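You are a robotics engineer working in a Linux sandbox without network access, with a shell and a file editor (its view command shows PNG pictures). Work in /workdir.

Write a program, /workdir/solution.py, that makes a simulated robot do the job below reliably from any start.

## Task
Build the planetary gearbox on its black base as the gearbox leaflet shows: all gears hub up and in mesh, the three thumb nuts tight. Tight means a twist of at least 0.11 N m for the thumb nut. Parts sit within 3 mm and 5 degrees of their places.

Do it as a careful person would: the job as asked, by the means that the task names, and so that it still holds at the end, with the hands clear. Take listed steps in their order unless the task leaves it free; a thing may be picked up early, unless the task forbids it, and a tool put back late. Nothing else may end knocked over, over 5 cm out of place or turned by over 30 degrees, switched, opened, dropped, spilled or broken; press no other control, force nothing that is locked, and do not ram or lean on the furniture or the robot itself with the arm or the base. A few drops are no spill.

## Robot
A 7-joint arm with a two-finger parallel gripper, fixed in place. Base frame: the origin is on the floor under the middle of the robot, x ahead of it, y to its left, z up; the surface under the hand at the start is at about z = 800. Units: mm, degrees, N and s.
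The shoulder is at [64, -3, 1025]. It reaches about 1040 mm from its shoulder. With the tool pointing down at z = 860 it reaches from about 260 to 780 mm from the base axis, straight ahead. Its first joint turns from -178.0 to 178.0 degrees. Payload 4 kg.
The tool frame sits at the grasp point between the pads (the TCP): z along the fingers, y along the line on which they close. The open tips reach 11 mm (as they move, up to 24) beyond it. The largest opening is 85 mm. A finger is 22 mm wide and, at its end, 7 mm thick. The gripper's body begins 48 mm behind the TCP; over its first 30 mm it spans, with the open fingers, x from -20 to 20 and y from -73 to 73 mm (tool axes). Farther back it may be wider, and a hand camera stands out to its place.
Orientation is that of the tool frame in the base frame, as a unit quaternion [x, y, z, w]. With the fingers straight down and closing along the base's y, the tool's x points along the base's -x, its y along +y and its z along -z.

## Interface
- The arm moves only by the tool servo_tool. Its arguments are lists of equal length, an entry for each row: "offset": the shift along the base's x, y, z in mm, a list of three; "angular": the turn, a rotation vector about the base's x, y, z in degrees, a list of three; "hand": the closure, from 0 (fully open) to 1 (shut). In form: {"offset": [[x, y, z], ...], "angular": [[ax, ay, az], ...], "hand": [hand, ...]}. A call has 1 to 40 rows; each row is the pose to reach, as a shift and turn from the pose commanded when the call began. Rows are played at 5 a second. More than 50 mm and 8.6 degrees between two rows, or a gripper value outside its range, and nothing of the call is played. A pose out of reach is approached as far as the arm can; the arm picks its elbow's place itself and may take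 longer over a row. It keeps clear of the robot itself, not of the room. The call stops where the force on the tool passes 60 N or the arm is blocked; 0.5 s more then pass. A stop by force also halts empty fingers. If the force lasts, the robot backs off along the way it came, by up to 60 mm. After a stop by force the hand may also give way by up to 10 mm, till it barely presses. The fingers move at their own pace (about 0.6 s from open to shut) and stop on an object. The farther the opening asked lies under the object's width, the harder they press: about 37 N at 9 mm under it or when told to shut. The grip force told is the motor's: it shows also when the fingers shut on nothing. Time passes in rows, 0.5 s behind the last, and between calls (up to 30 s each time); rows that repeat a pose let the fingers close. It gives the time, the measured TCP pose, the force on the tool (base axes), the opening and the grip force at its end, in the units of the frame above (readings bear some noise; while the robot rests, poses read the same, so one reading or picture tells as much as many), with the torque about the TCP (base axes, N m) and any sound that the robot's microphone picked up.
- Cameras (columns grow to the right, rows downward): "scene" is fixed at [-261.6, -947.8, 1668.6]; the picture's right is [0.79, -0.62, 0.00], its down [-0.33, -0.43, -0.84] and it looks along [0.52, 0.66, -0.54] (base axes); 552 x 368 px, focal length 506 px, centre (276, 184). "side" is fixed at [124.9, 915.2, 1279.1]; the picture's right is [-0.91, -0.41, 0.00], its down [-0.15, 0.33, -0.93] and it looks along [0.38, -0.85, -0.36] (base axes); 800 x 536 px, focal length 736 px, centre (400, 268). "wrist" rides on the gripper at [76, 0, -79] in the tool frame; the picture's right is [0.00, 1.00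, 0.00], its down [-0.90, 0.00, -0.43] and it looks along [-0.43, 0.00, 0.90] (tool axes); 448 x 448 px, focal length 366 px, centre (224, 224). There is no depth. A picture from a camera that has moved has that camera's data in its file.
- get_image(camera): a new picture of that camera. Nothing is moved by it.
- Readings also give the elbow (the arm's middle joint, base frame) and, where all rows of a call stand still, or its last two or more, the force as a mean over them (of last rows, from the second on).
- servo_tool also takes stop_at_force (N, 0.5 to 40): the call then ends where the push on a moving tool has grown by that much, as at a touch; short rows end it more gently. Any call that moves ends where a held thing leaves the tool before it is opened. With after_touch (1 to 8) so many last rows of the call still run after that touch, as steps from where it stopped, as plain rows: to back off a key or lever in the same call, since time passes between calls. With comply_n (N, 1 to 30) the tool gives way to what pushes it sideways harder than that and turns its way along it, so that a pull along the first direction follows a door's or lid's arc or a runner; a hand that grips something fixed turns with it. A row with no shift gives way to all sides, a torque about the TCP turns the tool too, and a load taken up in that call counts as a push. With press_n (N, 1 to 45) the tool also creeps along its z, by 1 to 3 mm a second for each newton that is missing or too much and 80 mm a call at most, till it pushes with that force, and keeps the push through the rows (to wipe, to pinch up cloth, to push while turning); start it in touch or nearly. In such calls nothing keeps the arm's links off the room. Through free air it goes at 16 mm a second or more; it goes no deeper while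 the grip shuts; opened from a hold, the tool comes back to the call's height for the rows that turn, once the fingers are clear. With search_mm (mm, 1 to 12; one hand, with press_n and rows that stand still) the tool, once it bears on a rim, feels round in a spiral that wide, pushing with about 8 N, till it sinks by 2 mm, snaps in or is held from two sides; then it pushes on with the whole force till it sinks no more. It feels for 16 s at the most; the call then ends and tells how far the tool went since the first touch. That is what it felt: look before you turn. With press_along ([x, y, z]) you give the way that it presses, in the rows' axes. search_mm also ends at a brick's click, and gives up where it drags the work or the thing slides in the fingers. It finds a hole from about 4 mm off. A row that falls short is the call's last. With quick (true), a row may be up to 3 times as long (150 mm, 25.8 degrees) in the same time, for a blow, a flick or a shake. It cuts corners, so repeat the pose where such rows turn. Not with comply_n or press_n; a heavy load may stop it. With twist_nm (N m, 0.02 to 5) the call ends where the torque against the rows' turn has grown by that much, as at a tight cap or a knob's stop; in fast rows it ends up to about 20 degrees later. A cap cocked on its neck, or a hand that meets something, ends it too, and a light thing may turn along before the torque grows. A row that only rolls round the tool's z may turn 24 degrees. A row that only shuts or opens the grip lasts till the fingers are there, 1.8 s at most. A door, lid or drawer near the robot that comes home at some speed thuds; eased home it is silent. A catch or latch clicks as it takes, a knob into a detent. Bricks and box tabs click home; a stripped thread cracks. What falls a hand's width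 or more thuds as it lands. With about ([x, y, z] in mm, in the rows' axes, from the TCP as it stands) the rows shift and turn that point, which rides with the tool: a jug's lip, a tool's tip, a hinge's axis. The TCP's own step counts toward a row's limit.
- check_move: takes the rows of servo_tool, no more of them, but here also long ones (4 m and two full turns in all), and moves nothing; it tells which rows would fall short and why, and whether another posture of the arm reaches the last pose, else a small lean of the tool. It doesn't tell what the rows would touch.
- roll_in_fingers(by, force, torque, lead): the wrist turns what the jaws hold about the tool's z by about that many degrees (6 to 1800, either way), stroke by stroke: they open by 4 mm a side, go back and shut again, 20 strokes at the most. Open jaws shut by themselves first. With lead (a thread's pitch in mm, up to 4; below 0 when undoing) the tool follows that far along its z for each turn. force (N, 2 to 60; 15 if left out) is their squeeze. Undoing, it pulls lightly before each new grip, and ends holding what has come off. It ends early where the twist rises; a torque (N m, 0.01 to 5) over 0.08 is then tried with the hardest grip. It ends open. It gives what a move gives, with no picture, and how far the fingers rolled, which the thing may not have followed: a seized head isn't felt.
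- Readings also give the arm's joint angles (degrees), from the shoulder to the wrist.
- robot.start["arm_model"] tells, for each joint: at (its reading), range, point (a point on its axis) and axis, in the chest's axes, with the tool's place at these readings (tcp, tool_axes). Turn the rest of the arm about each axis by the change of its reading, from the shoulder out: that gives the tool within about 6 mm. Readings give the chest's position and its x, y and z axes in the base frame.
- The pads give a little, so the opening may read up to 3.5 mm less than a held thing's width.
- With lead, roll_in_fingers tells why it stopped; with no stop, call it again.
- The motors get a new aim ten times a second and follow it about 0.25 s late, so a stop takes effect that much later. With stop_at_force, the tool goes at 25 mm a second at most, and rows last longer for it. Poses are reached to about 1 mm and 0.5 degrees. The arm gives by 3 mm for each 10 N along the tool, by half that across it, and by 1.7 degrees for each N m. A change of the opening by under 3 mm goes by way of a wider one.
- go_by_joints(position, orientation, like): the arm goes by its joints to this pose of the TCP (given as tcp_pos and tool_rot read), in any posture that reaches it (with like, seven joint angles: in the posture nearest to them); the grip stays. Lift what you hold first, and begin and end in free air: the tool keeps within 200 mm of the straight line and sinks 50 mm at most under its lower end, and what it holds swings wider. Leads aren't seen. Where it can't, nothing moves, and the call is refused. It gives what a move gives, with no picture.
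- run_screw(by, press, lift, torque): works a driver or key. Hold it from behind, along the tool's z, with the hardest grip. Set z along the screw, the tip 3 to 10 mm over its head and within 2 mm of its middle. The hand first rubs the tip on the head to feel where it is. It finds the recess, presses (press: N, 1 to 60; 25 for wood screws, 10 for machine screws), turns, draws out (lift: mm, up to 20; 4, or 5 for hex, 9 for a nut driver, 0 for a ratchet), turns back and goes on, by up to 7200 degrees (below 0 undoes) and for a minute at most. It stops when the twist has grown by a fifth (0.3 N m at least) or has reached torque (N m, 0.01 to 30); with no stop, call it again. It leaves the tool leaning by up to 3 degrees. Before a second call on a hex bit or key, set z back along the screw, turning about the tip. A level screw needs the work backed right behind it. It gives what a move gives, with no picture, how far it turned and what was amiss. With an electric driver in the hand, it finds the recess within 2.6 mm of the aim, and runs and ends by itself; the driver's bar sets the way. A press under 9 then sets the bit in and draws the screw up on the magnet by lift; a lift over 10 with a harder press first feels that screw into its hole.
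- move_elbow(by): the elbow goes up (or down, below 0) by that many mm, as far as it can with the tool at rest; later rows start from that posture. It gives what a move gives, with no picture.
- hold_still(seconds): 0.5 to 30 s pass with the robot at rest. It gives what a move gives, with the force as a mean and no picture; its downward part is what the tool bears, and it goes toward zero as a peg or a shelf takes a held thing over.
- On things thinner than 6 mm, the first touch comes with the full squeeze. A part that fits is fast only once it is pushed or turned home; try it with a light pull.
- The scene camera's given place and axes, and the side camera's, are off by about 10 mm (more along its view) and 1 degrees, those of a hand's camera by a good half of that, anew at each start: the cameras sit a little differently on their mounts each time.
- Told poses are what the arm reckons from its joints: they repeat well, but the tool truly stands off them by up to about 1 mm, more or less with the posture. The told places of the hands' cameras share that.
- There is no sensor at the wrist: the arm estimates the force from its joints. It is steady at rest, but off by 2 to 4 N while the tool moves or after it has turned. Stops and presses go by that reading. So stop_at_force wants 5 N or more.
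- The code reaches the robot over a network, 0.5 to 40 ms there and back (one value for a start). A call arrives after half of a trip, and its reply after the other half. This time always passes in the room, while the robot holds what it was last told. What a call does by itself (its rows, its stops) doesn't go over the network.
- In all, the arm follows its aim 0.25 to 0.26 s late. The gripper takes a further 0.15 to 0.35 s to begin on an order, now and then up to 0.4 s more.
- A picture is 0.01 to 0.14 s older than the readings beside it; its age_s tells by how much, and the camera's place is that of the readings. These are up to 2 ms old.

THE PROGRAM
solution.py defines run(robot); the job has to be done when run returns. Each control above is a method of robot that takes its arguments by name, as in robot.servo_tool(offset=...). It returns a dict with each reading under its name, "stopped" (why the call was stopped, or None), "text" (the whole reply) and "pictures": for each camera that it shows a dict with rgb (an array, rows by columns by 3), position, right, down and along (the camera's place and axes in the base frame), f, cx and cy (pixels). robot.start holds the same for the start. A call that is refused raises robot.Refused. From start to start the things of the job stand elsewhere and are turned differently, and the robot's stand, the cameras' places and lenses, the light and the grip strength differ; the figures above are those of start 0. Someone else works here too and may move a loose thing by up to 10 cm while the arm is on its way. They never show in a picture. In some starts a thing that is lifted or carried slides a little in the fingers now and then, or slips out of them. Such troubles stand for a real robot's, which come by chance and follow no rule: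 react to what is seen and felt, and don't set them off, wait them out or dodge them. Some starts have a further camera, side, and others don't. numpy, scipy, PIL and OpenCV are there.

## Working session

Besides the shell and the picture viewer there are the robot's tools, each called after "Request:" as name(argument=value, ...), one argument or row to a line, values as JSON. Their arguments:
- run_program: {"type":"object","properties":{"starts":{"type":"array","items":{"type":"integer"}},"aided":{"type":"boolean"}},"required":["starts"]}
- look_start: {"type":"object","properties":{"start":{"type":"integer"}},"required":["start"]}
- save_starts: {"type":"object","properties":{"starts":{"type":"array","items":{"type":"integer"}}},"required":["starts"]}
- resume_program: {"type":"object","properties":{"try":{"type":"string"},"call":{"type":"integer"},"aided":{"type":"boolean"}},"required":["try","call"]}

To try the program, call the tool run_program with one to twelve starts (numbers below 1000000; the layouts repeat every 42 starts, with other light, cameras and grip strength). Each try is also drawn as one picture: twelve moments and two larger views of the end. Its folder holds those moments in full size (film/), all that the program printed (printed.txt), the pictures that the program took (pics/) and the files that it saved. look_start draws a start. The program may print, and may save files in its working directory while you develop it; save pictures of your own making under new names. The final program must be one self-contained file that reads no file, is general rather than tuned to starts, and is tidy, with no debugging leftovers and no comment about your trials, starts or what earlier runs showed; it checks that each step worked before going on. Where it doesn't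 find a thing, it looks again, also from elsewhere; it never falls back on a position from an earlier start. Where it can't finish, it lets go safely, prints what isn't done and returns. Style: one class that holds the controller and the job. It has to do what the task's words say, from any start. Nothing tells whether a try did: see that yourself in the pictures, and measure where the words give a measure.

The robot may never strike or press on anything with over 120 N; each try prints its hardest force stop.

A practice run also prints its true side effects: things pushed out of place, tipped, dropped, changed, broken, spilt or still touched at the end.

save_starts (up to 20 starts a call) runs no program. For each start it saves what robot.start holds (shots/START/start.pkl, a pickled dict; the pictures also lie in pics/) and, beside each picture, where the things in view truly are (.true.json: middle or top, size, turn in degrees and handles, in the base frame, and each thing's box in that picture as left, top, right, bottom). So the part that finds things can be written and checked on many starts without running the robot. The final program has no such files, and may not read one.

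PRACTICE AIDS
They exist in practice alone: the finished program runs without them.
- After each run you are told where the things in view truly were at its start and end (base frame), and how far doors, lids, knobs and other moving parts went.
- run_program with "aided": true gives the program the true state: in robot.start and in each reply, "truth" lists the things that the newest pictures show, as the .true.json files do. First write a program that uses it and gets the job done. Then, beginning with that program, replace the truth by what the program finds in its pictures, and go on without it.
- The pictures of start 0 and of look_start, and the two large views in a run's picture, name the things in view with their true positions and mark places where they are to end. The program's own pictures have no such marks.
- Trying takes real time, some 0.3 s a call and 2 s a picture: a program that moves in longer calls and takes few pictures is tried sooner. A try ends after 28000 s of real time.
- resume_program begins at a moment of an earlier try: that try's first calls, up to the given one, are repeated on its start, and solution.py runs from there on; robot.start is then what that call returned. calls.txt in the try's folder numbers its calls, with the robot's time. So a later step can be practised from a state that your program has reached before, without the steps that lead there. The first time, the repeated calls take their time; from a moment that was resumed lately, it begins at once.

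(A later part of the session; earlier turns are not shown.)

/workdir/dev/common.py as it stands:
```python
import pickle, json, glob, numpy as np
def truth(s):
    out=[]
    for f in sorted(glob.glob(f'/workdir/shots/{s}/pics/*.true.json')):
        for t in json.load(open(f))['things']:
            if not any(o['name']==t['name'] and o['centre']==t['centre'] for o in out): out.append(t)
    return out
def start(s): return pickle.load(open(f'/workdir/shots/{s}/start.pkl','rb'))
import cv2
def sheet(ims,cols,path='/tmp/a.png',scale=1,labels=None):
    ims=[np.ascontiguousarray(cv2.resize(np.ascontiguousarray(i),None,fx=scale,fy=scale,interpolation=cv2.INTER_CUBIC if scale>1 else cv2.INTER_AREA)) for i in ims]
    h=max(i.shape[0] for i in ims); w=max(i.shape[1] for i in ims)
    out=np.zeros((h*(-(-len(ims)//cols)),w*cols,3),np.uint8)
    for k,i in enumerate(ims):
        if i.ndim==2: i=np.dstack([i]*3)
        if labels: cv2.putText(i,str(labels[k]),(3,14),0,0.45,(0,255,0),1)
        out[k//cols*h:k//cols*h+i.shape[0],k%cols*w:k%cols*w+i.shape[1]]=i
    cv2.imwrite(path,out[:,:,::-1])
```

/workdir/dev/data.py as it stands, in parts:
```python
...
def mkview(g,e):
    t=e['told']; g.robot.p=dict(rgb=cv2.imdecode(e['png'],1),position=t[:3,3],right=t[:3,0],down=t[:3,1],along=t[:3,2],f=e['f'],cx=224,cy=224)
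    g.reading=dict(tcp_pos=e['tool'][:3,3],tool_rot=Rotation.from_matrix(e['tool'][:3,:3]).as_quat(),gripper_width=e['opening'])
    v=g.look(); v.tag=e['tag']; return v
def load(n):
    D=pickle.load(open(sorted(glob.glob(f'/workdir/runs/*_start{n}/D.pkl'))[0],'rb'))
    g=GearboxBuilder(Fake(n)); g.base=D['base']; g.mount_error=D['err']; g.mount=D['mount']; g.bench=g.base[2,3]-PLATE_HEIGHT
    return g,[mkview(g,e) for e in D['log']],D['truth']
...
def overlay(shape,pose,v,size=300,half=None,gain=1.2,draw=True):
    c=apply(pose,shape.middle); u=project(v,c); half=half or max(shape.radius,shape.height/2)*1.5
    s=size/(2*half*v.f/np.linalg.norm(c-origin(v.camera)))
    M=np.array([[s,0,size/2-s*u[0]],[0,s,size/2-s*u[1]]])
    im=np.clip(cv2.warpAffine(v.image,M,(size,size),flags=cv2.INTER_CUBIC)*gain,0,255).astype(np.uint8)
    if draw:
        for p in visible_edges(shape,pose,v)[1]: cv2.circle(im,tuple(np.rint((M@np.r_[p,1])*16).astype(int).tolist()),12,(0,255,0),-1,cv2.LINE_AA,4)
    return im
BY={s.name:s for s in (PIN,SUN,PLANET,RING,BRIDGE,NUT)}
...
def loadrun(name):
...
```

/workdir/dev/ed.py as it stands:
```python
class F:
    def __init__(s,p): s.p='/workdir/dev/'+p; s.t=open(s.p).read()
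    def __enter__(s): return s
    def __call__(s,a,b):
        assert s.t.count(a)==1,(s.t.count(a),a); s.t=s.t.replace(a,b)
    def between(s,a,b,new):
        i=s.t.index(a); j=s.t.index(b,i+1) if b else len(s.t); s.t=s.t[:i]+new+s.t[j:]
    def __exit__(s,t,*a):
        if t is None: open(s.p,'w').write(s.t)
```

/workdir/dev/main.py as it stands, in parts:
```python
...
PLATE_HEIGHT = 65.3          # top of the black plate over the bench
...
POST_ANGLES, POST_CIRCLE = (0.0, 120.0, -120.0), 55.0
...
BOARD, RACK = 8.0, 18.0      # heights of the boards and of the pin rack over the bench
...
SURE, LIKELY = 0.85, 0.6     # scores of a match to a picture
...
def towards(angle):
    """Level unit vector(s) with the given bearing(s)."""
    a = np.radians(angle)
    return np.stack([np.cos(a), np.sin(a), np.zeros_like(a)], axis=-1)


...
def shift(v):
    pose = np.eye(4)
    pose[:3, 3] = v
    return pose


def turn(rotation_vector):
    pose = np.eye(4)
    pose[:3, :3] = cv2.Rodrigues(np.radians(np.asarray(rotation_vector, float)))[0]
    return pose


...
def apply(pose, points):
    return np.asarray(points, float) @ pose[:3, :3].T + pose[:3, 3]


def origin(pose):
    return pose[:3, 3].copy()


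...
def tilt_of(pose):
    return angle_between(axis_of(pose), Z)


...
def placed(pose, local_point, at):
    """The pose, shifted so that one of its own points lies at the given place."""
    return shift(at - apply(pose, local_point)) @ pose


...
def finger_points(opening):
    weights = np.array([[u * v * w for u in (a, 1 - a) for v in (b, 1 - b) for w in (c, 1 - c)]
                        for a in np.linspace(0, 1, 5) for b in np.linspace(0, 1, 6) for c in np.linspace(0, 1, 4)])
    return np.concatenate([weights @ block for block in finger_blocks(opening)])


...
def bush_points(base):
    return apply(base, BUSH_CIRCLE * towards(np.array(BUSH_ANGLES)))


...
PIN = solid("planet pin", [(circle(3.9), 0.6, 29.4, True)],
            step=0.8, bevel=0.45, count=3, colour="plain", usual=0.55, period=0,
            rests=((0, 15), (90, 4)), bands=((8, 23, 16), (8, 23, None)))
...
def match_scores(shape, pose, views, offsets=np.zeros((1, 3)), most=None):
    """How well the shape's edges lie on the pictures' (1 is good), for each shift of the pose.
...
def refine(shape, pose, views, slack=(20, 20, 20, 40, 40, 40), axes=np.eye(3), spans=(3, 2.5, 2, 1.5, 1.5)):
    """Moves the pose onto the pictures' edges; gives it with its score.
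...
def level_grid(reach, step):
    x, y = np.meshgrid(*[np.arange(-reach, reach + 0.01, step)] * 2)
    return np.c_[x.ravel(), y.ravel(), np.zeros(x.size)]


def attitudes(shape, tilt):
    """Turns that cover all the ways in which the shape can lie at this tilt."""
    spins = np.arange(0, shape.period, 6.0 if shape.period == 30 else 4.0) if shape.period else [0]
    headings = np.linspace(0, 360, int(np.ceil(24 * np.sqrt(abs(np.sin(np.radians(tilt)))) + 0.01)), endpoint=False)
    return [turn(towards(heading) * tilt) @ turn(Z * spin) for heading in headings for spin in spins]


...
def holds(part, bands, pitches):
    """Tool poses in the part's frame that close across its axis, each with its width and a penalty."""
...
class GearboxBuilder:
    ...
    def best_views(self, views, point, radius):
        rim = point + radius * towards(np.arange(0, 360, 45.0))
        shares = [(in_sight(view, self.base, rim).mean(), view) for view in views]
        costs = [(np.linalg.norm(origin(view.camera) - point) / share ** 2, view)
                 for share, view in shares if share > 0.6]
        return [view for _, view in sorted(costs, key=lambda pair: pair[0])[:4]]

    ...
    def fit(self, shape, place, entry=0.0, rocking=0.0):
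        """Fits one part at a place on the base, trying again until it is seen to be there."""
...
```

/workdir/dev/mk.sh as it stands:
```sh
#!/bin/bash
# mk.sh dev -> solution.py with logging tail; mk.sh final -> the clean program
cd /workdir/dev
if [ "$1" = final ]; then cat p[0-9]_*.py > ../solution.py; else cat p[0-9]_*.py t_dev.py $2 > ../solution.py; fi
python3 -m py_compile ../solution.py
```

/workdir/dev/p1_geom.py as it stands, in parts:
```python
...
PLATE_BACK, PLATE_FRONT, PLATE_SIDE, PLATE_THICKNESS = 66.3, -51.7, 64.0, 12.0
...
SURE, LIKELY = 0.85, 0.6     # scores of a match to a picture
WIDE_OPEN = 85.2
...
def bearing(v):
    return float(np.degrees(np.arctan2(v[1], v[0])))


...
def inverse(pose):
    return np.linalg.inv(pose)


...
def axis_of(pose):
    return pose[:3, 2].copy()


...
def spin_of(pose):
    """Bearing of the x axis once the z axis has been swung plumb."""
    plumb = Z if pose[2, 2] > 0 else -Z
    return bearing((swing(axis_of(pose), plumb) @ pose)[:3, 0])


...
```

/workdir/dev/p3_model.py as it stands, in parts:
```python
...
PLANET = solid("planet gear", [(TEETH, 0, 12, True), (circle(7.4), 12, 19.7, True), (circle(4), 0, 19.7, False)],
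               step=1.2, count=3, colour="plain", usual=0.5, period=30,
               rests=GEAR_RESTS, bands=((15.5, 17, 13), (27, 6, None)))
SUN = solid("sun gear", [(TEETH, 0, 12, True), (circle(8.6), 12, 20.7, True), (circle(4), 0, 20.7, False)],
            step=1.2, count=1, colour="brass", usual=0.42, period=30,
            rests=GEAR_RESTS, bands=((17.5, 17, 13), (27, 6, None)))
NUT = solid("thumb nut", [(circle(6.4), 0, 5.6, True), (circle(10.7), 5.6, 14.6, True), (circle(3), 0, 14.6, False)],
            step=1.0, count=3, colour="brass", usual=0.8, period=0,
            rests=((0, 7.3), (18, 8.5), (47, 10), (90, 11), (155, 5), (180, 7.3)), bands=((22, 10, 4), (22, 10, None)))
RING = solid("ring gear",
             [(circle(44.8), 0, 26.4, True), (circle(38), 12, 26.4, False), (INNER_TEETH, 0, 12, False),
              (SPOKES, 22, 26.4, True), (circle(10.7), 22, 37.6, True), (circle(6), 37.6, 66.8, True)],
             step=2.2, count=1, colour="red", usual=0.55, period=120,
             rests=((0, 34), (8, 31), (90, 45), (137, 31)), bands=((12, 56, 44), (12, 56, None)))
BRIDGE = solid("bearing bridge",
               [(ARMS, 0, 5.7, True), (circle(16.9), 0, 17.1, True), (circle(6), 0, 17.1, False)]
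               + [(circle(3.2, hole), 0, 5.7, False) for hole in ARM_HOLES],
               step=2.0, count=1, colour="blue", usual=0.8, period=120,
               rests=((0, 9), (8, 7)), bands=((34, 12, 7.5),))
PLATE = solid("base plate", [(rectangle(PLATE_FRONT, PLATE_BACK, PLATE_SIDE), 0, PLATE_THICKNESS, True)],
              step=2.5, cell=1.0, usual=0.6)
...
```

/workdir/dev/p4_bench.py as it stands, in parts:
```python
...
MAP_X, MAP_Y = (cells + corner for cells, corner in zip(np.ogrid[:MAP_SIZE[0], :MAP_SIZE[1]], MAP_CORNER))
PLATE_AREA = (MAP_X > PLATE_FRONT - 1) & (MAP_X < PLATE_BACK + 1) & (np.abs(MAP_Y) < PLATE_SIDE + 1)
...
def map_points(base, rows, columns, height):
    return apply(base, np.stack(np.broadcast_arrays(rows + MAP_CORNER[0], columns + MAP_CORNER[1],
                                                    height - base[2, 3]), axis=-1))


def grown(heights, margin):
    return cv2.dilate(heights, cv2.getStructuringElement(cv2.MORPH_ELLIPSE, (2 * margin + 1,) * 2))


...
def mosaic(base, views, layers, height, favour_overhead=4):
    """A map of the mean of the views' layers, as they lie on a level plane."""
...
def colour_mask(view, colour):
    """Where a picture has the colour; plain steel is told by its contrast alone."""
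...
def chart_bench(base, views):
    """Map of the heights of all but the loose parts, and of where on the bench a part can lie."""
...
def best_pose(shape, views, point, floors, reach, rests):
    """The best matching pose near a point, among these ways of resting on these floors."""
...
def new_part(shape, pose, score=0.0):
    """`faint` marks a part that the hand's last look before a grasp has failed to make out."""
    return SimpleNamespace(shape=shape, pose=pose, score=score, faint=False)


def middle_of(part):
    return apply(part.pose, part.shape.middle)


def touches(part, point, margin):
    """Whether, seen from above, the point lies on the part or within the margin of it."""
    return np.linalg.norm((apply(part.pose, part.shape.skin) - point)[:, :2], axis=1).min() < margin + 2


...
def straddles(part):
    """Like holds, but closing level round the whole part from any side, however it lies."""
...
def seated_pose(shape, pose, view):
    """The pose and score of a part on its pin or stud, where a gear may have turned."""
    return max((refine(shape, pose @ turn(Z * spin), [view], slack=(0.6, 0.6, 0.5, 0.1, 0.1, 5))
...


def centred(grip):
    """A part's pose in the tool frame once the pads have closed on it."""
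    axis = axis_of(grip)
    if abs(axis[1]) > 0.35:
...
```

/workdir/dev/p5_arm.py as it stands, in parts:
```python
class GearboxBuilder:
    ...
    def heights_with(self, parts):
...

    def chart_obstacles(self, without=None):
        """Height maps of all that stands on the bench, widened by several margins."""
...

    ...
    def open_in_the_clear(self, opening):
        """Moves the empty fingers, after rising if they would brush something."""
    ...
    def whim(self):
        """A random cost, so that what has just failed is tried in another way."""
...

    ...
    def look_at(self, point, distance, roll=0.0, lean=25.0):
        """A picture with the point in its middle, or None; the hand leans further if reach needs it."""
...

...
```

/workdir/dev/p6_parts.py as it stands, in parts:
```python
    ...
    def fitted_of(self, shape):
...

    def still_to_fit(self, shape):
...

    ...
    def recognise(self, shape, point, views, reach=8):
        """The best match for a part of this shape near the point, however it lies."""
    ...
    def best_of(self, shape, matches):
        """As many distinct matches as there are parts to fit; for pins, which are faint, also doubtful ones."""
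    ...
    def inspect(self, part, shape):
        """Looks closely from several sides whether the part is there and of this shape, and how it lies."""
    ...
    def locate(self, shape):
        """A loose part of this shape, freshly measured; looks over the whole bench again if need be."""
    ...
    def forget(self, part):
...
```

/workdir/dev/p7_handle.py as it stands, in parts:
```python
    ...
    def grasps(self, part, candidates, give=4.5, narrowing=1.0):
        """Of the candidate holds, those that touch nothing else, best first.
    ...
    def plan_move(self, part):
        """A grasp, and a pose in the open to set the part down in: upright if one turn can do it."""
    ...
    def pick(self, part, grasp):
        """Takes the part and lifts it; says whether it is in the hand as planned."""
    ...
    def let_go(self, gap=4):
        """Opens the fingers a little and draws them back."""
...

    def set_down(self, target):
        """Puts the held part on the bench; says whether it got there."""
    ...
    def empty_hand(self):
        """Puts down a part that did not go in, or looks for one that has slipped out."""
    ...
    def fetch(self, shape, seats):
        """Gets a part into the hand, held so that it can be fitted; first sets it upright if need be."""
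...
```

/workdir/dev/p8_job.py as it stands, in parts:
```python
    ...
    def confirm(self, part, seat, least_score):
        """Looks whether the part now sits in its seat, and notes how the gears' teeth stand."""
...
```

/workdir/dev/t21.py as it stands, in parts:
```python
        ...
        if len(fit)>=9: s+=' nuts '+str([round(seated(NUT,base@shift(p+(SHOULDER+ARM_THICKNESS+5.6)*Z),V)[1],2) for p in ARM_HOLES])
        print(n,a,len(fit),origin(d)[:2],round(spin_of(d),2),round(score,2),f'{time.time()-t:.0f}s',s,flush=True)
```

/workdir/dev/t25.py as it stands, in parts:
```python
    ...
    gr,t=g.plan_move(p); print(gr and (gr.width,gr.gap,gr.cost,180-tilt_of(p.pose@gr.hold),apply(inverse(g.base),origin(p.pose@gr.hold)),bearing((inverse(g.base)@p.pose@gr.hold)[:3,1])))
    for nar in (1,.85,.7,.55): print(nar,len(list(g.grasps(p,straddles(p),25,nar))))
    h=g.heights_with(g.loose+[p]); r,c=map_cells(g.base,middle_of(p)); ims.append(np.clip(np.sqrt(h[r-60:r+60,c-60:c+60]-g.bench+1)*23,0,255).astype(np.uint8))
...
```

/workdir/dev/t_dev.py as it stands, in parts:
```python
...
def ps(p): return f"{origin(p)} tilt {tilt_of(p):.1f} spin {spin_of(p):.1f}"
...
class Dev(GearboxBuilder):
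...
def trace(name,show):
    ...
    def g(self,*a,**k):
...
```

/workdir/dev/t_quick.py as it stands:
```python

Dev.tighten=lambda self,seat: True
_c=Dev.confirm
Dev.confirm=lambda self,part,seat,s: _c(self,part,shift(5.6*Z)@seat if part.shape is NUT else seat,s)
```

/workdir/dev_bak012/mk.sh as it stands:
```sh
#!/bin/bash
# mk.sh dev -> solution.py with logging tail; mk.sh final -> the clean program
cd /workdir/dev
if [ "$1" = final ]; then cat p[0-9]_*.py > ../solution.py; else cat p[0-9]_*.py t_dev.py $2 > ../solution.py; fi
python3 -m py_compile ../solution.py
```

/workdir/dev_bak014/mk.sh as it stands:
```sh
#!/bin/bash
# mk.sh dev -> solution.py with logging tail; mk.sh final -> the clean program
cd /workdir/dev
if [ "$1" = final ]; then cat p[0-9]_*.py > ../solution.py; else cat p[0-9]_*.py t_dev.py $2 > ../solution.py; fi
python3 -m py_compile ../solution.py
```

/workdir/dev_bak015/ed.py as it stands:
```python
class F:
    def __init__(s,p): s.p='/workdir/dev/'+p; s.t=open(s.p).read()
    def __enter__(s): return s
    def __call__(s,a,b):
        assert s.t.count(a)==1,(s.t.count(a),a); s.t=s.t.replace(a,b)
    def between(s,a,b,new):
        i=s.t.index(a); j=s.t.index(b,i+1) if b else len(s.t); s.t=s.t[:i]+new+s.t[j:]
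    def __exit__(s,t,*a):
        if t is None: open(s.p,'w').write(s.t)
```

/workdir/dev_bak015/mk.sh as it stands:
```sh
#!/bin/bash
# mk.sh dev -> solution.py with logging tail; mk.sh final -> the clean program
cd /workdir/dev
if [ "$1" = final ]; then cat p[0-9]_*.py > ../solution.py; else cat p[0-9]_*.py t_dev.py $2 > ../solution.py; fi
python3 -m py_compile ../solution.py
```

```bash
cd /workdir/dev; export OMP_NUM_THREADS=1 OPENBLAS_NUM_THREADS=1; cat > t27.py <<'E'
from data import *
import main,time,collections
C=pickle.load(open('C.pkl','rb'))
old_best=main.best_pose
def fine(shape, views, point, floors, reach, rests):
    pose,score=old_best(shape, views, point, floors, reach, rests)
    if abs(tilt_of(pose)-90)>20 or score>SURE: return pose,score
    slack = (9, 9, 0.5, 1, 1, 20) if shape is PIN else (9, 9, 2, 9, 9, 20)
    step = np.linalg.norm(origin(views[0].camera) - point) / views[0].f * 1.2
    offsets=level_grid(4,step); pivot=shape.middle if shape is PIN else shape.bands[-1][1]*Z
    ranked=[]
    for h in np.add.outer([0,180],[-8,-4,0,4,8]).ravel():
        for s in (range(0,30,3) if shape.period==30 else [0]):
            p=placed(turn(Z*h)@pose@turn(Z*s),pivot,apply(pose,pivot))
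            sc=match_scores(shape,p,views[:3],offsets,160); ranked.append((sc.max(),shift(offsets[sc.argmax()])@p))
    ranked.sort(key=lambda t:-t[0])
    return max([(pose,score)]+[refine(shape,p,views,slack) for _,p in ranked[:3]],key=lambda f:f[1])
def soft(shape, views, point, floors, reach, rests, blur=0.7):
    scale=views[0].f/np.linalg.norm(origin(views[0].camera) - point)
    coarse=[SimpleNamespace(**{**vars(v),'field':(cv2.GaussianBlur(v.field.real,(0,0),blur*scale)+1j*cv2.GaussianBlur(v.field.imag,(0,0),blur*scale)).astype(np.complex64)}) for v in views[:3]]
    step = 1.2/scale
    offsets = np.concatenate([level_grid(reach, step) + (floor - floors[0]) * Z for floor in floors])
    trials = []
    for tilt, height in rests:
        ranked = []
        for attitude in attitudes(shape, tilt):
            pose = placed(attitude, shape.middle, np.r_[point[:2], floors[0] + height])
            scores = match_scores(shape, pose, coarse, offsets, 160)
            ranked.append((scores.max(), shift(offsets[scores.argmax()]) @ pose))
        trials += sorted(ranked, key=lambda trial: -trial[0])[:3]
    slack = (9, 9, 0.5, 1, 1, 20) if shape is PIN else (9, 9, 2, 9, 9, 20)
    best = max((refine(shape, pose, views, slack,spans=(4,3,2.5,2,1.5)) for _, pose in trials), key=lambda fit: fit[1])
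    return max(best, refine(shape, best[0], views, slack, spans=(6, 5, 4, 3, 2, 1.5)), key=lambda fit: fit[1])
N=[24]; OFF=[0]
def att(shape, tilt):
    spins = np.arange(0, shape.period, 6.0 if shape.period == 30 else 4.0) if shape.period else [0]
    headings = OFF[0]+np.linspace(0, 360, int(np.ceil(N[0] * np.sqrt(abs(np.sin(np.radians(tilt)))) + 0.01)), endpoint=False)
    return [turn(towards(heading) * tilt) @ turn(Z * spin) for heading in headings for spin in spins]
main.attitudes=attitudes=att
rng=np.random.default_rng(0); last=None; T=collections.Counter()
for name,sh,c,tilt,score,ks in [c for c in C if abs(c[3]-90)<20][int(sys.argv[1])::2]:
    if name!=last: g,E=loadrun(name); last=name
    sh=BY[sh]; W=[mkview(g,E[k]) for k in ks]; rest=[r for r in sh.rests if r[0]==90]
    floors=g.bench+np.array([0,BOARD,RACK,PLATE_HEIGHT]); fl=floors[np.abs(floors+rest[0][1]-c[2]).argmin()]
    out=collections.defaultdict(list)
    for OFF[0] in (0,5,10):
        p=c+np.r_[rng.uniform(-4,4,2),0]
        for key,f,N[0] in (('old',old_best,24),('48',old_best,47.9),('fine',fine,24),('soft',soft,24)):
            t=time.time(); out[key].append(round(f(sh,W,p,[fl],9,rest)[1],2)); T[key]+=time.time()-t
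    top=max(max(v) for v in out.values())
    print(name,sh.name,top,{k:[x for x in v if x<top-.1] for k,v in out.items() if min(v)<top-.1},flush=True)
print(T)
E
(python3 t27.py 0 > /tmp/o1 2>&1 &  python3 t27.py 1 > /tmp/o2 2>&1; wait); cat /tmp/o1 /tmp/o2 | grep -v '{}$'
```

```text
012_start1 planet pin 1.04 {'old': [0.86], '48': [0.89], 'fine': [0.86], 'soft': [0.85]}
012_start1 planet pin 0.91 {'old': [0.78]}
012_start1 planet pin 1.0 {'old': [0.75]}
012_start1 planet pin 1.06 {'old': [0.93], 'fine': [0.93], 'soft': [0.89]}
014_start43 planet pin 0.76 {'old': [0.6], 'fine': [0.63]}
014_start43 planet pin 0.78 {'48': [0.62]}
015_start71 planet pin 1.2 {'soft': [1.09]}
015_start71 sun gear 1.35 {'old': [1.24, 1.24], '48': [1.24], 'fine': [1.24, 1.24], 'soft': [1.24]}
015_start72 planet pin 0.76 {'old': [0.65]}
015_start73 planet pin 1.2 {'old': [1.0], 'fine': [1.0], 'soft': [1.02]}
015_start73 planet pin 1.0 {'48': [0.81]}
015_start74 planet pin 1.01 {'old': [0.9], 'fine': [0.9]}
Counter({'48': 17.23329448699951, 'fine': 14.988087892532349, 'soft': 12.0144944190979, 'old': 11.58974575996399})
012_start1 planet pin 0.91 {'old': [0.8], 'fine': [0.8], 'soft': [0.79]}
012_start1 planet pin 1.17 {'old': [1.03, 1.03], '48': [1.01, 1.06], 'fine': [1.03, 1.03], 'soft': [0.99, 1.0]}
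012_start1 planet pin 1.05 {'old': [0.92, 0.95], '48': [0.94, 0.95], 'fine': [0.92, 0.95], 'soft': [0.95, 0.95]}
014_start43 planet pin 1.01 {'old': [0.87, 0.67], '48': [0.8], 'fine': [0.87, 0.75], 'soft': [0.85, 0.87]}
015_start69 planet pin 0.64 {'old': [0.44], 'fine': [0.48], 'soft': [0.42, 0.36, 0.48]}
015_start71 planet pin 0.97 {'old': [0.74], 'soft': [0.83, 0.86]}
015_start71 planet pin 1.2 {'old': [1.08], 'fine': [1.08], 'soft': [1.08]}
015_start72 planet pin 1.0 {'old': [0.87], 'fine': [0.87], 'soft': [0.89]}
015_start74 planet pin 0.95 {'old': [0.74], '48': [0.81], 'soft': [0.81]}
015_start76 planet gear 0.78 {'old': [0.52]}
015_start69 planet pin 0.49 {'old': [0.38], '48': [0.31], 'soft': [0.38, 0.35]}
Counter({'48': 17.60728430747986, 'fine': 15.644780397415161, 'soft': 12.285068273544312, 'old': 11.787795782089233})
```

```bash
cd /workdir/dev; cat > e1.py <<'E'
from ed import F
with F('p1_geom.py') as f:
    f("66.3, -51.7, 64.0, 12.0","65.5, -52.5, 64.0, 12.0")
with F('p3_model.py') as f:
    f("np.ceil(24 * np.sqrt","np.ceil(44 * np.sqrt")
with F('p4_bench.py') as f:
    f.between("def likely_places(","def best_pose(",'''def peaks_of(base, layer, least, most, heights):
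    """The points of a map's strongest peaks."""
    cells = np.argwhere((layer == cv2.dilate(layer, np.ones((15, 15)))) & (layer > least))
    cells = cells[np.argsort(-layer[tuple(cells.T)])[:most]]
    return map_points(base, *cells.T, heights[tuple(cells.T)])


def colour_map(base, views, colour, heights):
    return mosaic(base, views, [colour_mask(view, colour) for view in views], heights[::2, ::2])


def likely_places(base, views, shape, allowed, floors):
    """Where the pictures show something of the shape's colour and size: the best points, and a grid over the base."""
    heights = floors + (20 if shape is RING else 7)
    evidence = colour_map(base, views, shape.colour, heights)
    spread = shape.radius * (0.8 if shape is RING or shape is PIN else 0.45)
    on_bench, anywhere = (cv2.GaussianBlur(layer, (0, 0), spread) for layer in (evidence * allowed, evidence))
    least, most = (0.04, 45) if shape is PIN else (0.12, 20)
    grid = np.nonzero((MAP_X % 14 == 0) & (MAP_Y % 14 == 0) & (np.hypot(MAP_X - 7, MAP_Y) < 105) & (anywhere > least))
    return peaks_of(base, on_bench, least, most, heights), map_points(base, *grid, heights[grid])


def arrivals(base, views, earlier_views, allowed, floors):
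    """Where small things have come to lie since the earlier pictures, which were taken from the same places."""
    now, before = (colour_map(base, these, "plain", floors + 5) for these in (views, earlier_views))
    return peaks_of(base, cv2.GaussianBlur((now - before) * allowed, (0, 0), 4), 0.25, 8, floors + 5)


''')
    f.between("def seated_pose(","def centred(",'''def seated_pose(shape, pose, views):
    """The pose and score of a part on its pin or stud, where a gear may have turned."""
    found, score = max((refine(shape, pose @ turn(Z * spin), views, slack=(0.6, 0.6, 0.5, 0.1, 0.1, 5))
                        for spin in (range(-15, 15, 5) if shape.period else [0])), key=lambda fit: fit[1])
    return shift(origin(pose)) @ turn(Z * spin_of(found)), score * (np.linalg.norm(origin(found) - origin(pose)) < 2.5)


''')
    f.between("def new_part(","def middle_of(",'''def new_part(shape, pose, score=0.0):
    """`misses` counts the failed tries to take the part."""
    return SimpleNamespace(shape=shape, pose=pose, score=score, misses=0)


''')
    f('''def straddles(part):
    """Like holds, but closing level round the whole part from any side, however it lies."""''','''def straddles(part, base):
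    """Like holds, but closing level round the whole part from any side, however it lies."""''')
    f("for heading in bearing(axis_of(part.pose)) + np.arange(0, 360, 15):","for heading in np.r_[bearing(axis_of(part.pose)) + np.arange(0, 360, 15), spin_of(base) + np.arange(0, 360, 90)]:")
    f("itertools.product((-45, -27, -13, 0, 13, 27, 45), places)","itertools.product((-45, -28, -16, -8, 0, 8, 16, 28, 45), places)")
with F('p5_arm.py') as f:
    f("        self.mistaken = []\n","        self.first_views = []\n        self.arrivals = []\n        self.mistaken = []\n")
    f.between("    def follow_base(",None,'''    def view_base(self):
        """Pictures the base from four sides, and notes from them where it is and how its gears' teeth stand."""
        self.open_in_the_clear(WIDE_OPEN)
        views = [self.look_at(origin(self.base) - 20 * Z, 270, roll, 5) for roll in (135, 45, -45, -135)]
        views = [view for view in views if view]
        self.follow_base(views)
        for gear in self.fitted_of(SUN) + self.fitted_of(PLANET):
            gear.pose, _ = seated_pose(gear.shape, gear.pose, views)
        return views

    def follow_base(self, views):
        """The base is not bolted down. If it has shifted, the bench has to be surveyed anew."""
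        plate, offsets = self.base @ shift(-PLATE_THICKNESS * Z), level_grid(105, 1.5)
        trials = [(match_scores(PLATE, pose, views, offsets, 120), pose)
                  for pose in (plate @ turn(Z * spin) for spin in range(-30, 31, 2))]
        scores, plate = max(trials, key=lambda trial: trial[0].max())
        plate, score = refine(PLATE, shift(offsets[scores.argmax()]) @ plate, views, slack=(9, 9, 0.01, 0.01, 0.01, 9))
        moved = plate @ shift(PLATE_THICKNESS * Z) @ inverse(self.base)
        if score > 0.5 and np.abs(bush_points(moved @ self.base) - bush_points(self.base)).max() > 1.2:
            self.base = moved @ self.base
            self.loose = []
            for part in self.fitted:
                part.pose = moved @ part.pose

''')
    f("heights = self.heights_with([part for part in self.loose + self.fitted if part is not without])",
      "parts = [part for part in self.loose + self.fitted if part.shape is not PIN or part.score > LIKELY]\n        heights = self.heights_with([part for part in parts if part is not without])")
with F('p6_parts.py') as f:
    f.between("    def survey(","    def best_of(",'''    def weighed(self, match):
        """A match counts for more where something has newly come to lie."""
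        match.score *= 1.6 if any(touches(match, point, 1) for point in self.arrivals) else 1
        return match

    def survey(self, missing=None, stagger=0):
        """Pictures the base and the bench round it, and lists the parts that are still loose."""
        rows = ((-125, range(-400, 401, 160)), (0, range(480, -481, -160)),
                (140, (-400, -250, -110, 0, 110, 250, 400)))
        views = self.view_base()
        views += filter(None, [self.look_at(apply(self.base, [x + stagger / 2, y + stagger, -PLATE_HEIGHT]), 320)
                               for x, row in rows for y in row])
        self.ground, self.bench_top = chart_bench(self.base, views) or (self.ground, self.bench_top)
        if self.ground is None:
            return
        self.floors = np.where(self.ground > self.bench + RACK + 1, np.float32(self.bench), self.ground)
        on_plate = ndimage.binary_erosion(PLATE_AREA, iterations=2)
        self.floors[on_plate] = np.round(grown(self.heights_with(self.fitted), 4))[on_plate]
        if not stagger:
            self.first_views = self.first_views or views
            self.arrivals = arrivals(self.base, views, self.first_views, self.bench_top, self.floors)
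        self.loose = []
        for shape in (RING, BRIDGE, NUT, SUN, PLANET, PIN):
            if self.still_to_fit(shape):
                self.loose += self.find_parts(shape, views, shape is missing)
        self.chart_obstacles()

    def find_parts(self, shape, views, thorough):
        """The loose parts of a shape; a thorough search goes on to the base itself if one is lacking."""
        on_bench, on_base = likely_places(self.base, views, shape, self.bench_top, self.floors)
        matches, parts = [], []
        for places, reach in ((on_bench, 8), (self.arrivals, 14), (on_base, 8)):
            matches += [self.weighed(self.recognise(shape, point, views, reach)) for point in places
                        if not any(touches(part, point, 3) for part in self.loose)]
            parts = self.best_of(shape, matches)
            if not thorough or sum(part.score > SURE for part in parts) == self.still_to_fit(shape):
                break
        return parts

''')
    f("def recognise(self, shape, point, views, reach=8):","def recognise(self, shape, point, views, reach):")
    f("views, reach=6)","views, reach=9)")
    f("        if seen.score < LIKELY:\n","        if self.weighed(seen).score < least:\n")
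    f("def inspect(self, part, shape):","def inspect(self, part, shape, least):")
    f.between("    def locate(","    def forget(",'''    def locate(self, shape):
        """A loose part of this shape, freshly measured; looks over the whole bench again if need be."""
        for stagger in (0, 50, -50, 0, None):
            alike = [part for part in self.loose
                     if part.shape is shape or (part.shape.colour == shape.colour and part.score < SURE)]
            alike.sort(key=lambda p: (p.shape is not shape, self.whim() / 50 - p.score * (1 + self.on_base(p))))
            doubtful = []
            for part in alike:
                if self.inspect(part, shape, 0.45 if stagger is None and not self.on_base(part) else LIKELY):
                    if part.score > SURE or shape is not PIN or self.on_base(part):
                        return part
                    doubtful.append(part)
                elif part.shape is shape:
                    self.dismiss(part)
                    if part.score > SURE and stagger == 0:
                        break
            if doubtful:
                return max(doubtful, key=lambda p: p.score - self.whim() / 100)
            if stagger is not None:
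                self.mistaken = [] if stagger < 0 else self.mistaken
                self.survey(shape if self.maps else None, stagger)
        raise RuntimeError(f"no {shape.name} was found")

    def dismiss(self, part):
        """Notes that a match was no part, or none that can be taken."""
        self.mistaken.append(part)
        self.forget(part)

''')
E
echo
```

```text
(no output)
```

```bash
cd /workdir/dev; export OMP_NUM_THREADS=1 OPENBLAS_NUM_THREADS=1; python3 e1.py; cat > e2.py <<'E'
from ed import F
with F('p6_parts.py') as f:
    f.between("    def locate(","    def dismiss(",'''    def locate(self, shape):
        """A loose part of this shape, freshly measured; looks over the whole bench again if need be."""
        for surveys, stagger in enumerate((None, 0, 50, -50, 0)):
            if surveys:
                self.mistaken = self.mistaken if surveys < 3 else []
                self.survey(shape if self.maps else None, stagger)
            alike = [part for part in self.loose
                     if part.shape is shape or (part.shape.colour == shape.colour and part.score < SURE)]
            alike.sort(key=lambda p: (p.shape is not shape, not self.on_base(p), self.whim() / 50 - p.score))
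            doubtful = []
            for part in alike:
                if self.inspect(part, shape, LIKELY if surveys < 4 or self.on_base(part) else 0.5):
                    if part.score > SURE or shape is not PIN or self.on_base(part):
                        return part
                    doubtful.append(part)
                elif part.shape is shape:
                    self.dismiss(part)
                    if part.score > SURE and not surveys:
                        break
            if doubtful:
                return max(doubtful, key=lambda p: p.score - self.whim() / 100)
        raise RuntimeError(f"no {shape.name} was found")

''')
    f("def survey(self, missing=None, stagger=0):","def survey(self, missing, stagger):")
with F('p7_handle.py') as f:
    f("""        grasps = (g for narrowing in (1, 0.85, 0.7, 0.55) for g in self.grasps(part, straddles(part), 25, narrowing))
""","""        grasps = (grasp for narrowing in (1, 0.85, 0.7, 0.55)
                  for grasp in self.grasps(part, straddles(part, self.base), 25, narrowing))
""")
    f("""        elif not part.faint:
            part.faint = True
""","""        elif not part.misses:
""")
    f("speed=25, stop_at_force=20)","speed=25, stop_at_force=14)")
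    f('"""Puts down a part that did not go in, or looks for one that has slipped out."""','"""Puts down a part that did not go in; if it has slipped out, the bench has to be surveyed anew."""')
    f("""            missing, self.held = self.held.shape, None
            self.survey(missing)
""","""            self.held, self.loose = None, []
""")
    f.between("    def fetch(","        fingers, choices =",'''    def fetch(self, shape, place):
        """Gets a part into the hand, held so that it can be fitted; first sets it upright if need be."""
        while self.setbacks < 12:
            part = self.locate(shape)
            self.chart_obstacles(without=part)
            small, tilt = shape.radius < 20, tilt_of(part.pose)
            pitches = () if tilt > (1 if small else 20) else (0,) if small else (0, -7, 7, -14, 14)
            grasp = next((g for g in itertools.islice(self.grasps(part, holds(part, shape.bands[:1], pitches)), 40)
                          if self.choose_seat(shape, place, inverse(g.hold)) is not None), None)
            grasp, target = (grasp, None) if grasp else self.plan_move(part)
            taken = grasp and self.pick(part, grasp)
            if taken and target is None:
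                return
            self.setbacks += 0.3 if taken and self.set_down(target) else 1
            part.misses += not taken and not self.held
            if grasp is None or part.misses > 1 + (part.score > SURE):
                self.dismiss(part)
            self.empty_hand()
            if np.linalg.norm(middle_of(part) - origin(self.base)) < 150:
                self.view_base()
        raise RuntimeError(f"the {shape.name} could not be taken and fitted")

    def tooth_phase(self, shape):
        spins = [spin_of(inverse(self.base) @ gear.pose) for gear in self.fitted_of(shape)]
        return np.angle(np.exp(12j * np.radians(spins)).sum(), deg=True) / 12

    def seat_spins(self, shape):
        """The turns about its axis, on the base, at which a part goes in."""
        if shape is PLANET:
            return 15 - self.tooth_phase(SUN) + np.arange(0, 360, 30)
        if shape is RING:
            return 5 + self.tooth_phase(PLANET) / 3 + np.arange(0, 360, 10)
        return POST_ANGLES if shape is BRIDGE else np.arange(0, 360, 6)

    def choose_seat(self, shape, place, grip):
        """Of a part's equally good final poses at a place on the base, the one that suits the hand best."""
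''')
    f("""finger_points(width + 4), []
        for seat in seats:
            pose = self.base @ seat @ inverse(grip)
""","""finger_points(shape.bands[0][0] + 4), []
        for spin in self.seat_spins(shape):
            pose = self.base @ shift(place) @ turn(Z * spin) @ inverse(grip)
""")
with F('p8_job.py') as f:
    f.between("    def confirm(","    def fit(",'''    def confirm(self, part, place, least):
        """Looks whether the part now sits at its place on the base."""
        views = self.view_base()
        seat = shift(apply(self.base, place)) @ turn(Z * spin_of(part.pose))
        part.pose, part.score = seated_pose(part.shape, seat, views)
        if part.score > least:
            self.fitted.append(part)
            self.chart_obstacles()
        return part.score > least

''')
    f.between("            if shape is PLANET or shape is RING:","            if seat is None:\n",'''            self.fetch(shape, place)
            seat = self.choose_seat(shape, place, self.held.grip)
''')
    f("self.follow_base()","self.view_base()")
    f("""self.let_go(), seat, LIKELY if home else 0.8):
                self.survey(missing=shape)""","""self.let_go(), place, LIKELY if home else 0.75):
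                self.loose = []""")
with F('t_quick.py') as f:
    f("shift(5.6*Z)@seat if","5.6*Z+seat if")
with F('t_dev.py') as f:
    f("trace('follow_base',lambda s,r,b:(ps(s.base),))\n","")
    f("trace('read_teeth',lambda s,r,b:([round","trace('view_base',lambda s,r,b:(len(r),ps(s.base),[round")
    f("trace('survey',lambda s,r,b,*a:[f","trace('survey',lambda s,r,b,*a:[np.round(s.arrivals).tolist()]+[f")
    f("lambda s,r,b,p,sh:","lambda s,r,b,p,sh,l:")
    f("s.fitted[3:]]","s.fitted[3:7]]")
with F('t_drop.py') as f:
    f("self.choose_seat(seats,self.held.grip,self.held.width)","self.choose_seat(shape,seats,self.held.grip)")
E
python3 e2.py; ./mk.sh final; python3 lint.py | grep -v "unused local"; cat t15.py | head -40; sed -i 's/straddles(p)/straddles(p,g.base)/' t25.py; python3 t25.py
```

```text
unused globals {'_', 'run'}
undefined attrs set() unused {'__init__', 'run'}
long []
# planner and travel on an ideal arm, with made-up lying parts
from t12 import *
import collections
def world(name):
    p=f'/tmp/w_{name}.pkl'
    if not os.path.exists(p):
        g,E,V,T=first_survey(name); pickle.dump((g.base,g.ground,g.bench_top,g.floors,[(q.shape.name,q.pose,q.score) for q in g.loose]),open(p,'wb'))
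    g=GearboxBuilder(Fake(int(name.split('start')[1]))); g.base,g.ground,g.bench_top,g.floors,L=pickle.load(open(p,'rb')); g.bench=g.base[2,3]-PLATE_HEIGHT
    g.loose=[SimpleNamespace(shape=BY[n],pose=q,score=s) for n,q,s in L]; g.chart_obstacles(); g.reading=dict(g.reading)
    def put(pose,*a,**k):
        q=g.posture(pose); g.aim=pose
        if q is not None: g.reading['joint angles']=q
        return True
    g.glide=g.swing_to=put; g.reading['grip_force']=0; put(shift(LOOKOUT)@g.attitude(LOOKOUT)); return g
if __name__=='__main__':
  rng=np.random.default_rng(1); R=collections.defaultdict(list)
  for name in sys.argv[1:]:
    g=world(name); L=list(g.loose)
    for host in [p for p in L if p.shape.radius<20 and p.score>.8]:
        sh,tilt,h=[(PIN,90,4),(PIN,90,4),(NUT,90,11),(NUT,180,7.3),(PLANET,180,10),(PLANET,90,13),(SUN,125,12),(NUT,47,10)][rng.integers(8)]
        c=middle_of(host); c[2]=g.floors[map_cells(g.base,c+level_grid(14,2))].max()+h
        part=SimpleNamespace(shape=sh,pose=placed(turn(Z*rng.uniform(0,360))@turn(X*tilt),sh.middle,c),score=1); steps=''; t0=time.time()
        g.loose=[p for p in L if p is not host]+[part]
        for k in range(6):
            g.chart_obstacles(without=part); grasp,target=g.plan_move(part)
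            if grasp is None: steps+='X'; print(name,sh.name,tilt,apply(inverse(g.base),middle_of(part))); break
            g.reading['gripper_width']=grasp.width+grasp.gap; g.held=None
            if not g.travel(part.pose@grasp.hold@shift(-APPROACH*Z)): steps+='a'
            g.glide(shift(30*Z)@part.pose@grasp.hold); g.held=SimpleNamespace(shape=sh,grip=inverse(grasp.hold))
            if not g.travel(shift(20*Z)@target@grasp.hold): steps+='b'
            g.held=None; g.glide(target@grasp.hold@shift(-APPROACH*Z))
            if not g.travel(shift(LOOKOUT)@g.attitude(LOOKOUT)): steps+='c'
            part.pose=target; steps+=str(round(tilt_of(target)/90))
            if tilt_of(target)<1: break
        R[sh.name,tilt].append(f'{steps}({time.time()-t0:.0f})')
  for k,v in R.items(): print(k,' '.join(v))
local [ 28.34 -75.95 -61.3 ] 156.4396068956103 [array([575., -13., 814.]), array([540.,  27., 804.]), array([533.,  19., 804.])]
(29, 11, np.float64(44.81550637192825), 8.0, array([ 27.49, -88.23, -38.6 ]), -180.0)
1 4
0.85 10
0.7 16
0.55 22
local [-31.18  76.65 -61.3 ] 139.07645333812363 [array([479., 129., 804.]), array([529., 157., 810.])]
(27, 11, np.float64(64.87680029627707), 8.0, array([-31.87,  88.95, -38.48]), 3.1519385232887e-15)
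1 2
0.85 2
0.7 2
0.55 3
local [-30.88  76.6  -61.3 ] 138.74382835498628 [array([467., 132., 804.]), array([484., 134., 804.]), array([503., 132., 804.])]
(27, 11, np.float64(65.04221282668559), 8.0, array([-31.55,  88.9 , -38.48]), 8.119749554142724e-15)
1 2
0.85 2
0.7 2
0.55 3
```

```bash
cd /workdir/dev; export OMP_NUM_THREADS=1 OPENBLAS_NUM_THREADS=1; cat > e3.py <<'E'
from ed import F
with F('p6_parts.py') as f:
    f("""                    self.dismiss(part)
                    if part.score > SURE and not surveys:
                        break
""","""                    if part.score > SURE and not surveys:
                        break
                    self.dismiss(part)
""")
E
python3 e3.py; cat > t28.py <<'E'
# replays surveys of a run with the present code
from data import *
import time
def replay(name,idx,missing):
    g,E=loadrun(name); S=surveys(E); a,b=S[0]; g.first_views=[mkview(g,x) for x in E[a:b+1]] if idx else []
    a,b=S[idx]; V=[mkview(g,x) for x in E[a:b+1]]; g.base=E[a]['base']
    g.fitted=[new_part(BY[n],p,2) for n,p in E[a]['fitted']]
    it=iter(V); g.look_at=lambda *a,**k: next(it,None); g.open_in_the_clear=lambda o:None
    t=time.time(); g.survey(missing,0)
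    print(name,idx,f'{time.time()-t:.0f}s',np.round(g.arrivals).tolist(),' | '.join(f"{p.shape.name[-4:]} {middle_of(p).round().astype(int)} t{tilt_of(p.pose):.0f} s{p.score:.2f}" for p in g.loose if p.shape is missing or missing is None),flush=True)
for a in sys.argv[1:]:
    n,i,m=a.split(','); replay('015_start'+n,int(i),globals().get(m))
E
(python3 t28.py 69,3,PIN 72,2,PIN 76,2,PLANET 69,0,0 > /tmp/o1 2>&1 &  python3 t28.py 73,3,PIN 67,5,NUT 77,4,NUT 74,0,0 > /tmp/o2 2>&1; wait); cat /tmp/o1 /tmp/o2
```

```text
015_start69 3 32s [[493.0, 398.0, 814.0], [534.0, 33.0, 806.0]]  pin [543  33 804] t91 s0.92
015_start72 2 45s [[487.0, 126.0, 805.0], [475.0, 135.0, 805.0]]  pin [481 129 804] t90 s1.09
015_start76 2 148s [[449.0, -399.0, 806.0]] gear [ 450 -393  814] t93 s0.68
015_start69 0 36s [] gear [425 -69 841] t0 s1.07 | idge [ 398 -244  817] t1 s1.08 |  nut [ 526 -234  815] t5 s1.15 |  nut [ 541 -126  814] t3 s1.11 |  nut [575 -12 815] t11 s1.06 | gear [624  69 810] t1 s0.87 | gear [408 176 810] t1 s1.31 | gear [520 414 818] t1 s1.22 | gear [491 513 810] t1 s1.00 |  pin [603 359 815] t1 s1.03 |  pin [528 459 815] t0 s1.02 |  pin [494 463 815] t0 s0.99
015_start73 3 48s []  pin [673   3 881] t1 s1.27
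015_start67 5 14s [[905.0, -121.0, 807.0]]  nut [ 910 -120  810] t176 s1.11 |  nut [668 -96 937] t11 s0.50
015_start77 4 18s [[502.0, 57.0, 806.0]]  nut [503  55 806] t149 s0.48
015_start74 0 42s [] gear [431 -25 834] t0 s1.10 | idge [ 551 -432  816] t7 s1.08 |  nut [ 408 -366  808] t13 s1.12 |  nut [ 456 -315  815] t1 s1.08 |  nut [671 -73 808] t14 s1.06 | gear [419 175 810] t0 s0.96 | gear [587 200 816] t26 s1.21 | gear [646  57 810] t1 s1.06 | gear [431 269 810] t2 s1.05 |  pin [616 254 815] t1 s1.26 |  pin [424  85 815] t1 s1.20 |  pin [ 597 -161  823] t1 s0.87
```

```bash
cd /workdir/dev; export OMP_NUM_THREADS=1 OPENBLAS_NUM_THREADS=1; cat > t23.py <<'E'
from data import *
ims=[];lab=[]
for n,i,c in (('77',4,[502,57,808]),('67',5,[910,-120,808])):
    g,E=loadrun('015_start'+n); a,b=surveys(E)[i]; V=[mkview(g,x) for x in E[a:b+1]]
    print(apply(inverse(g.base),c),g.shoulder)
    for v in g.best_views(V,np.array(c,float),5): ims.append(overlay(NUT,shift(c),v,size=320,half=90,draw=False,gain=1))
sheet(ims,4)
E
python3 t23.py
```

```text
[-110.46   52.2   -58.49] [  60.2    -0.01 1024.8 ]
[295.9  -23.88 -58.82] [  59.8    -0.11 1025.  ]
```

View /tmp/a.png

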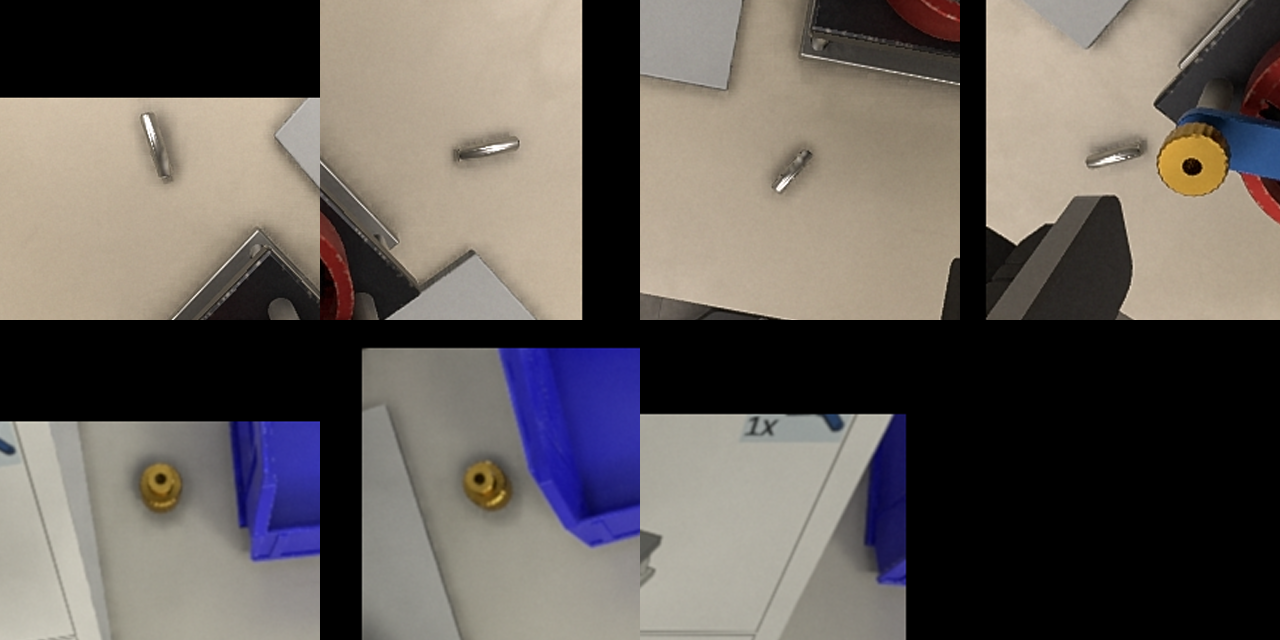

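```bash
cd /workdir/dev; ./mk.sh dev
```

```text
(no output)
```

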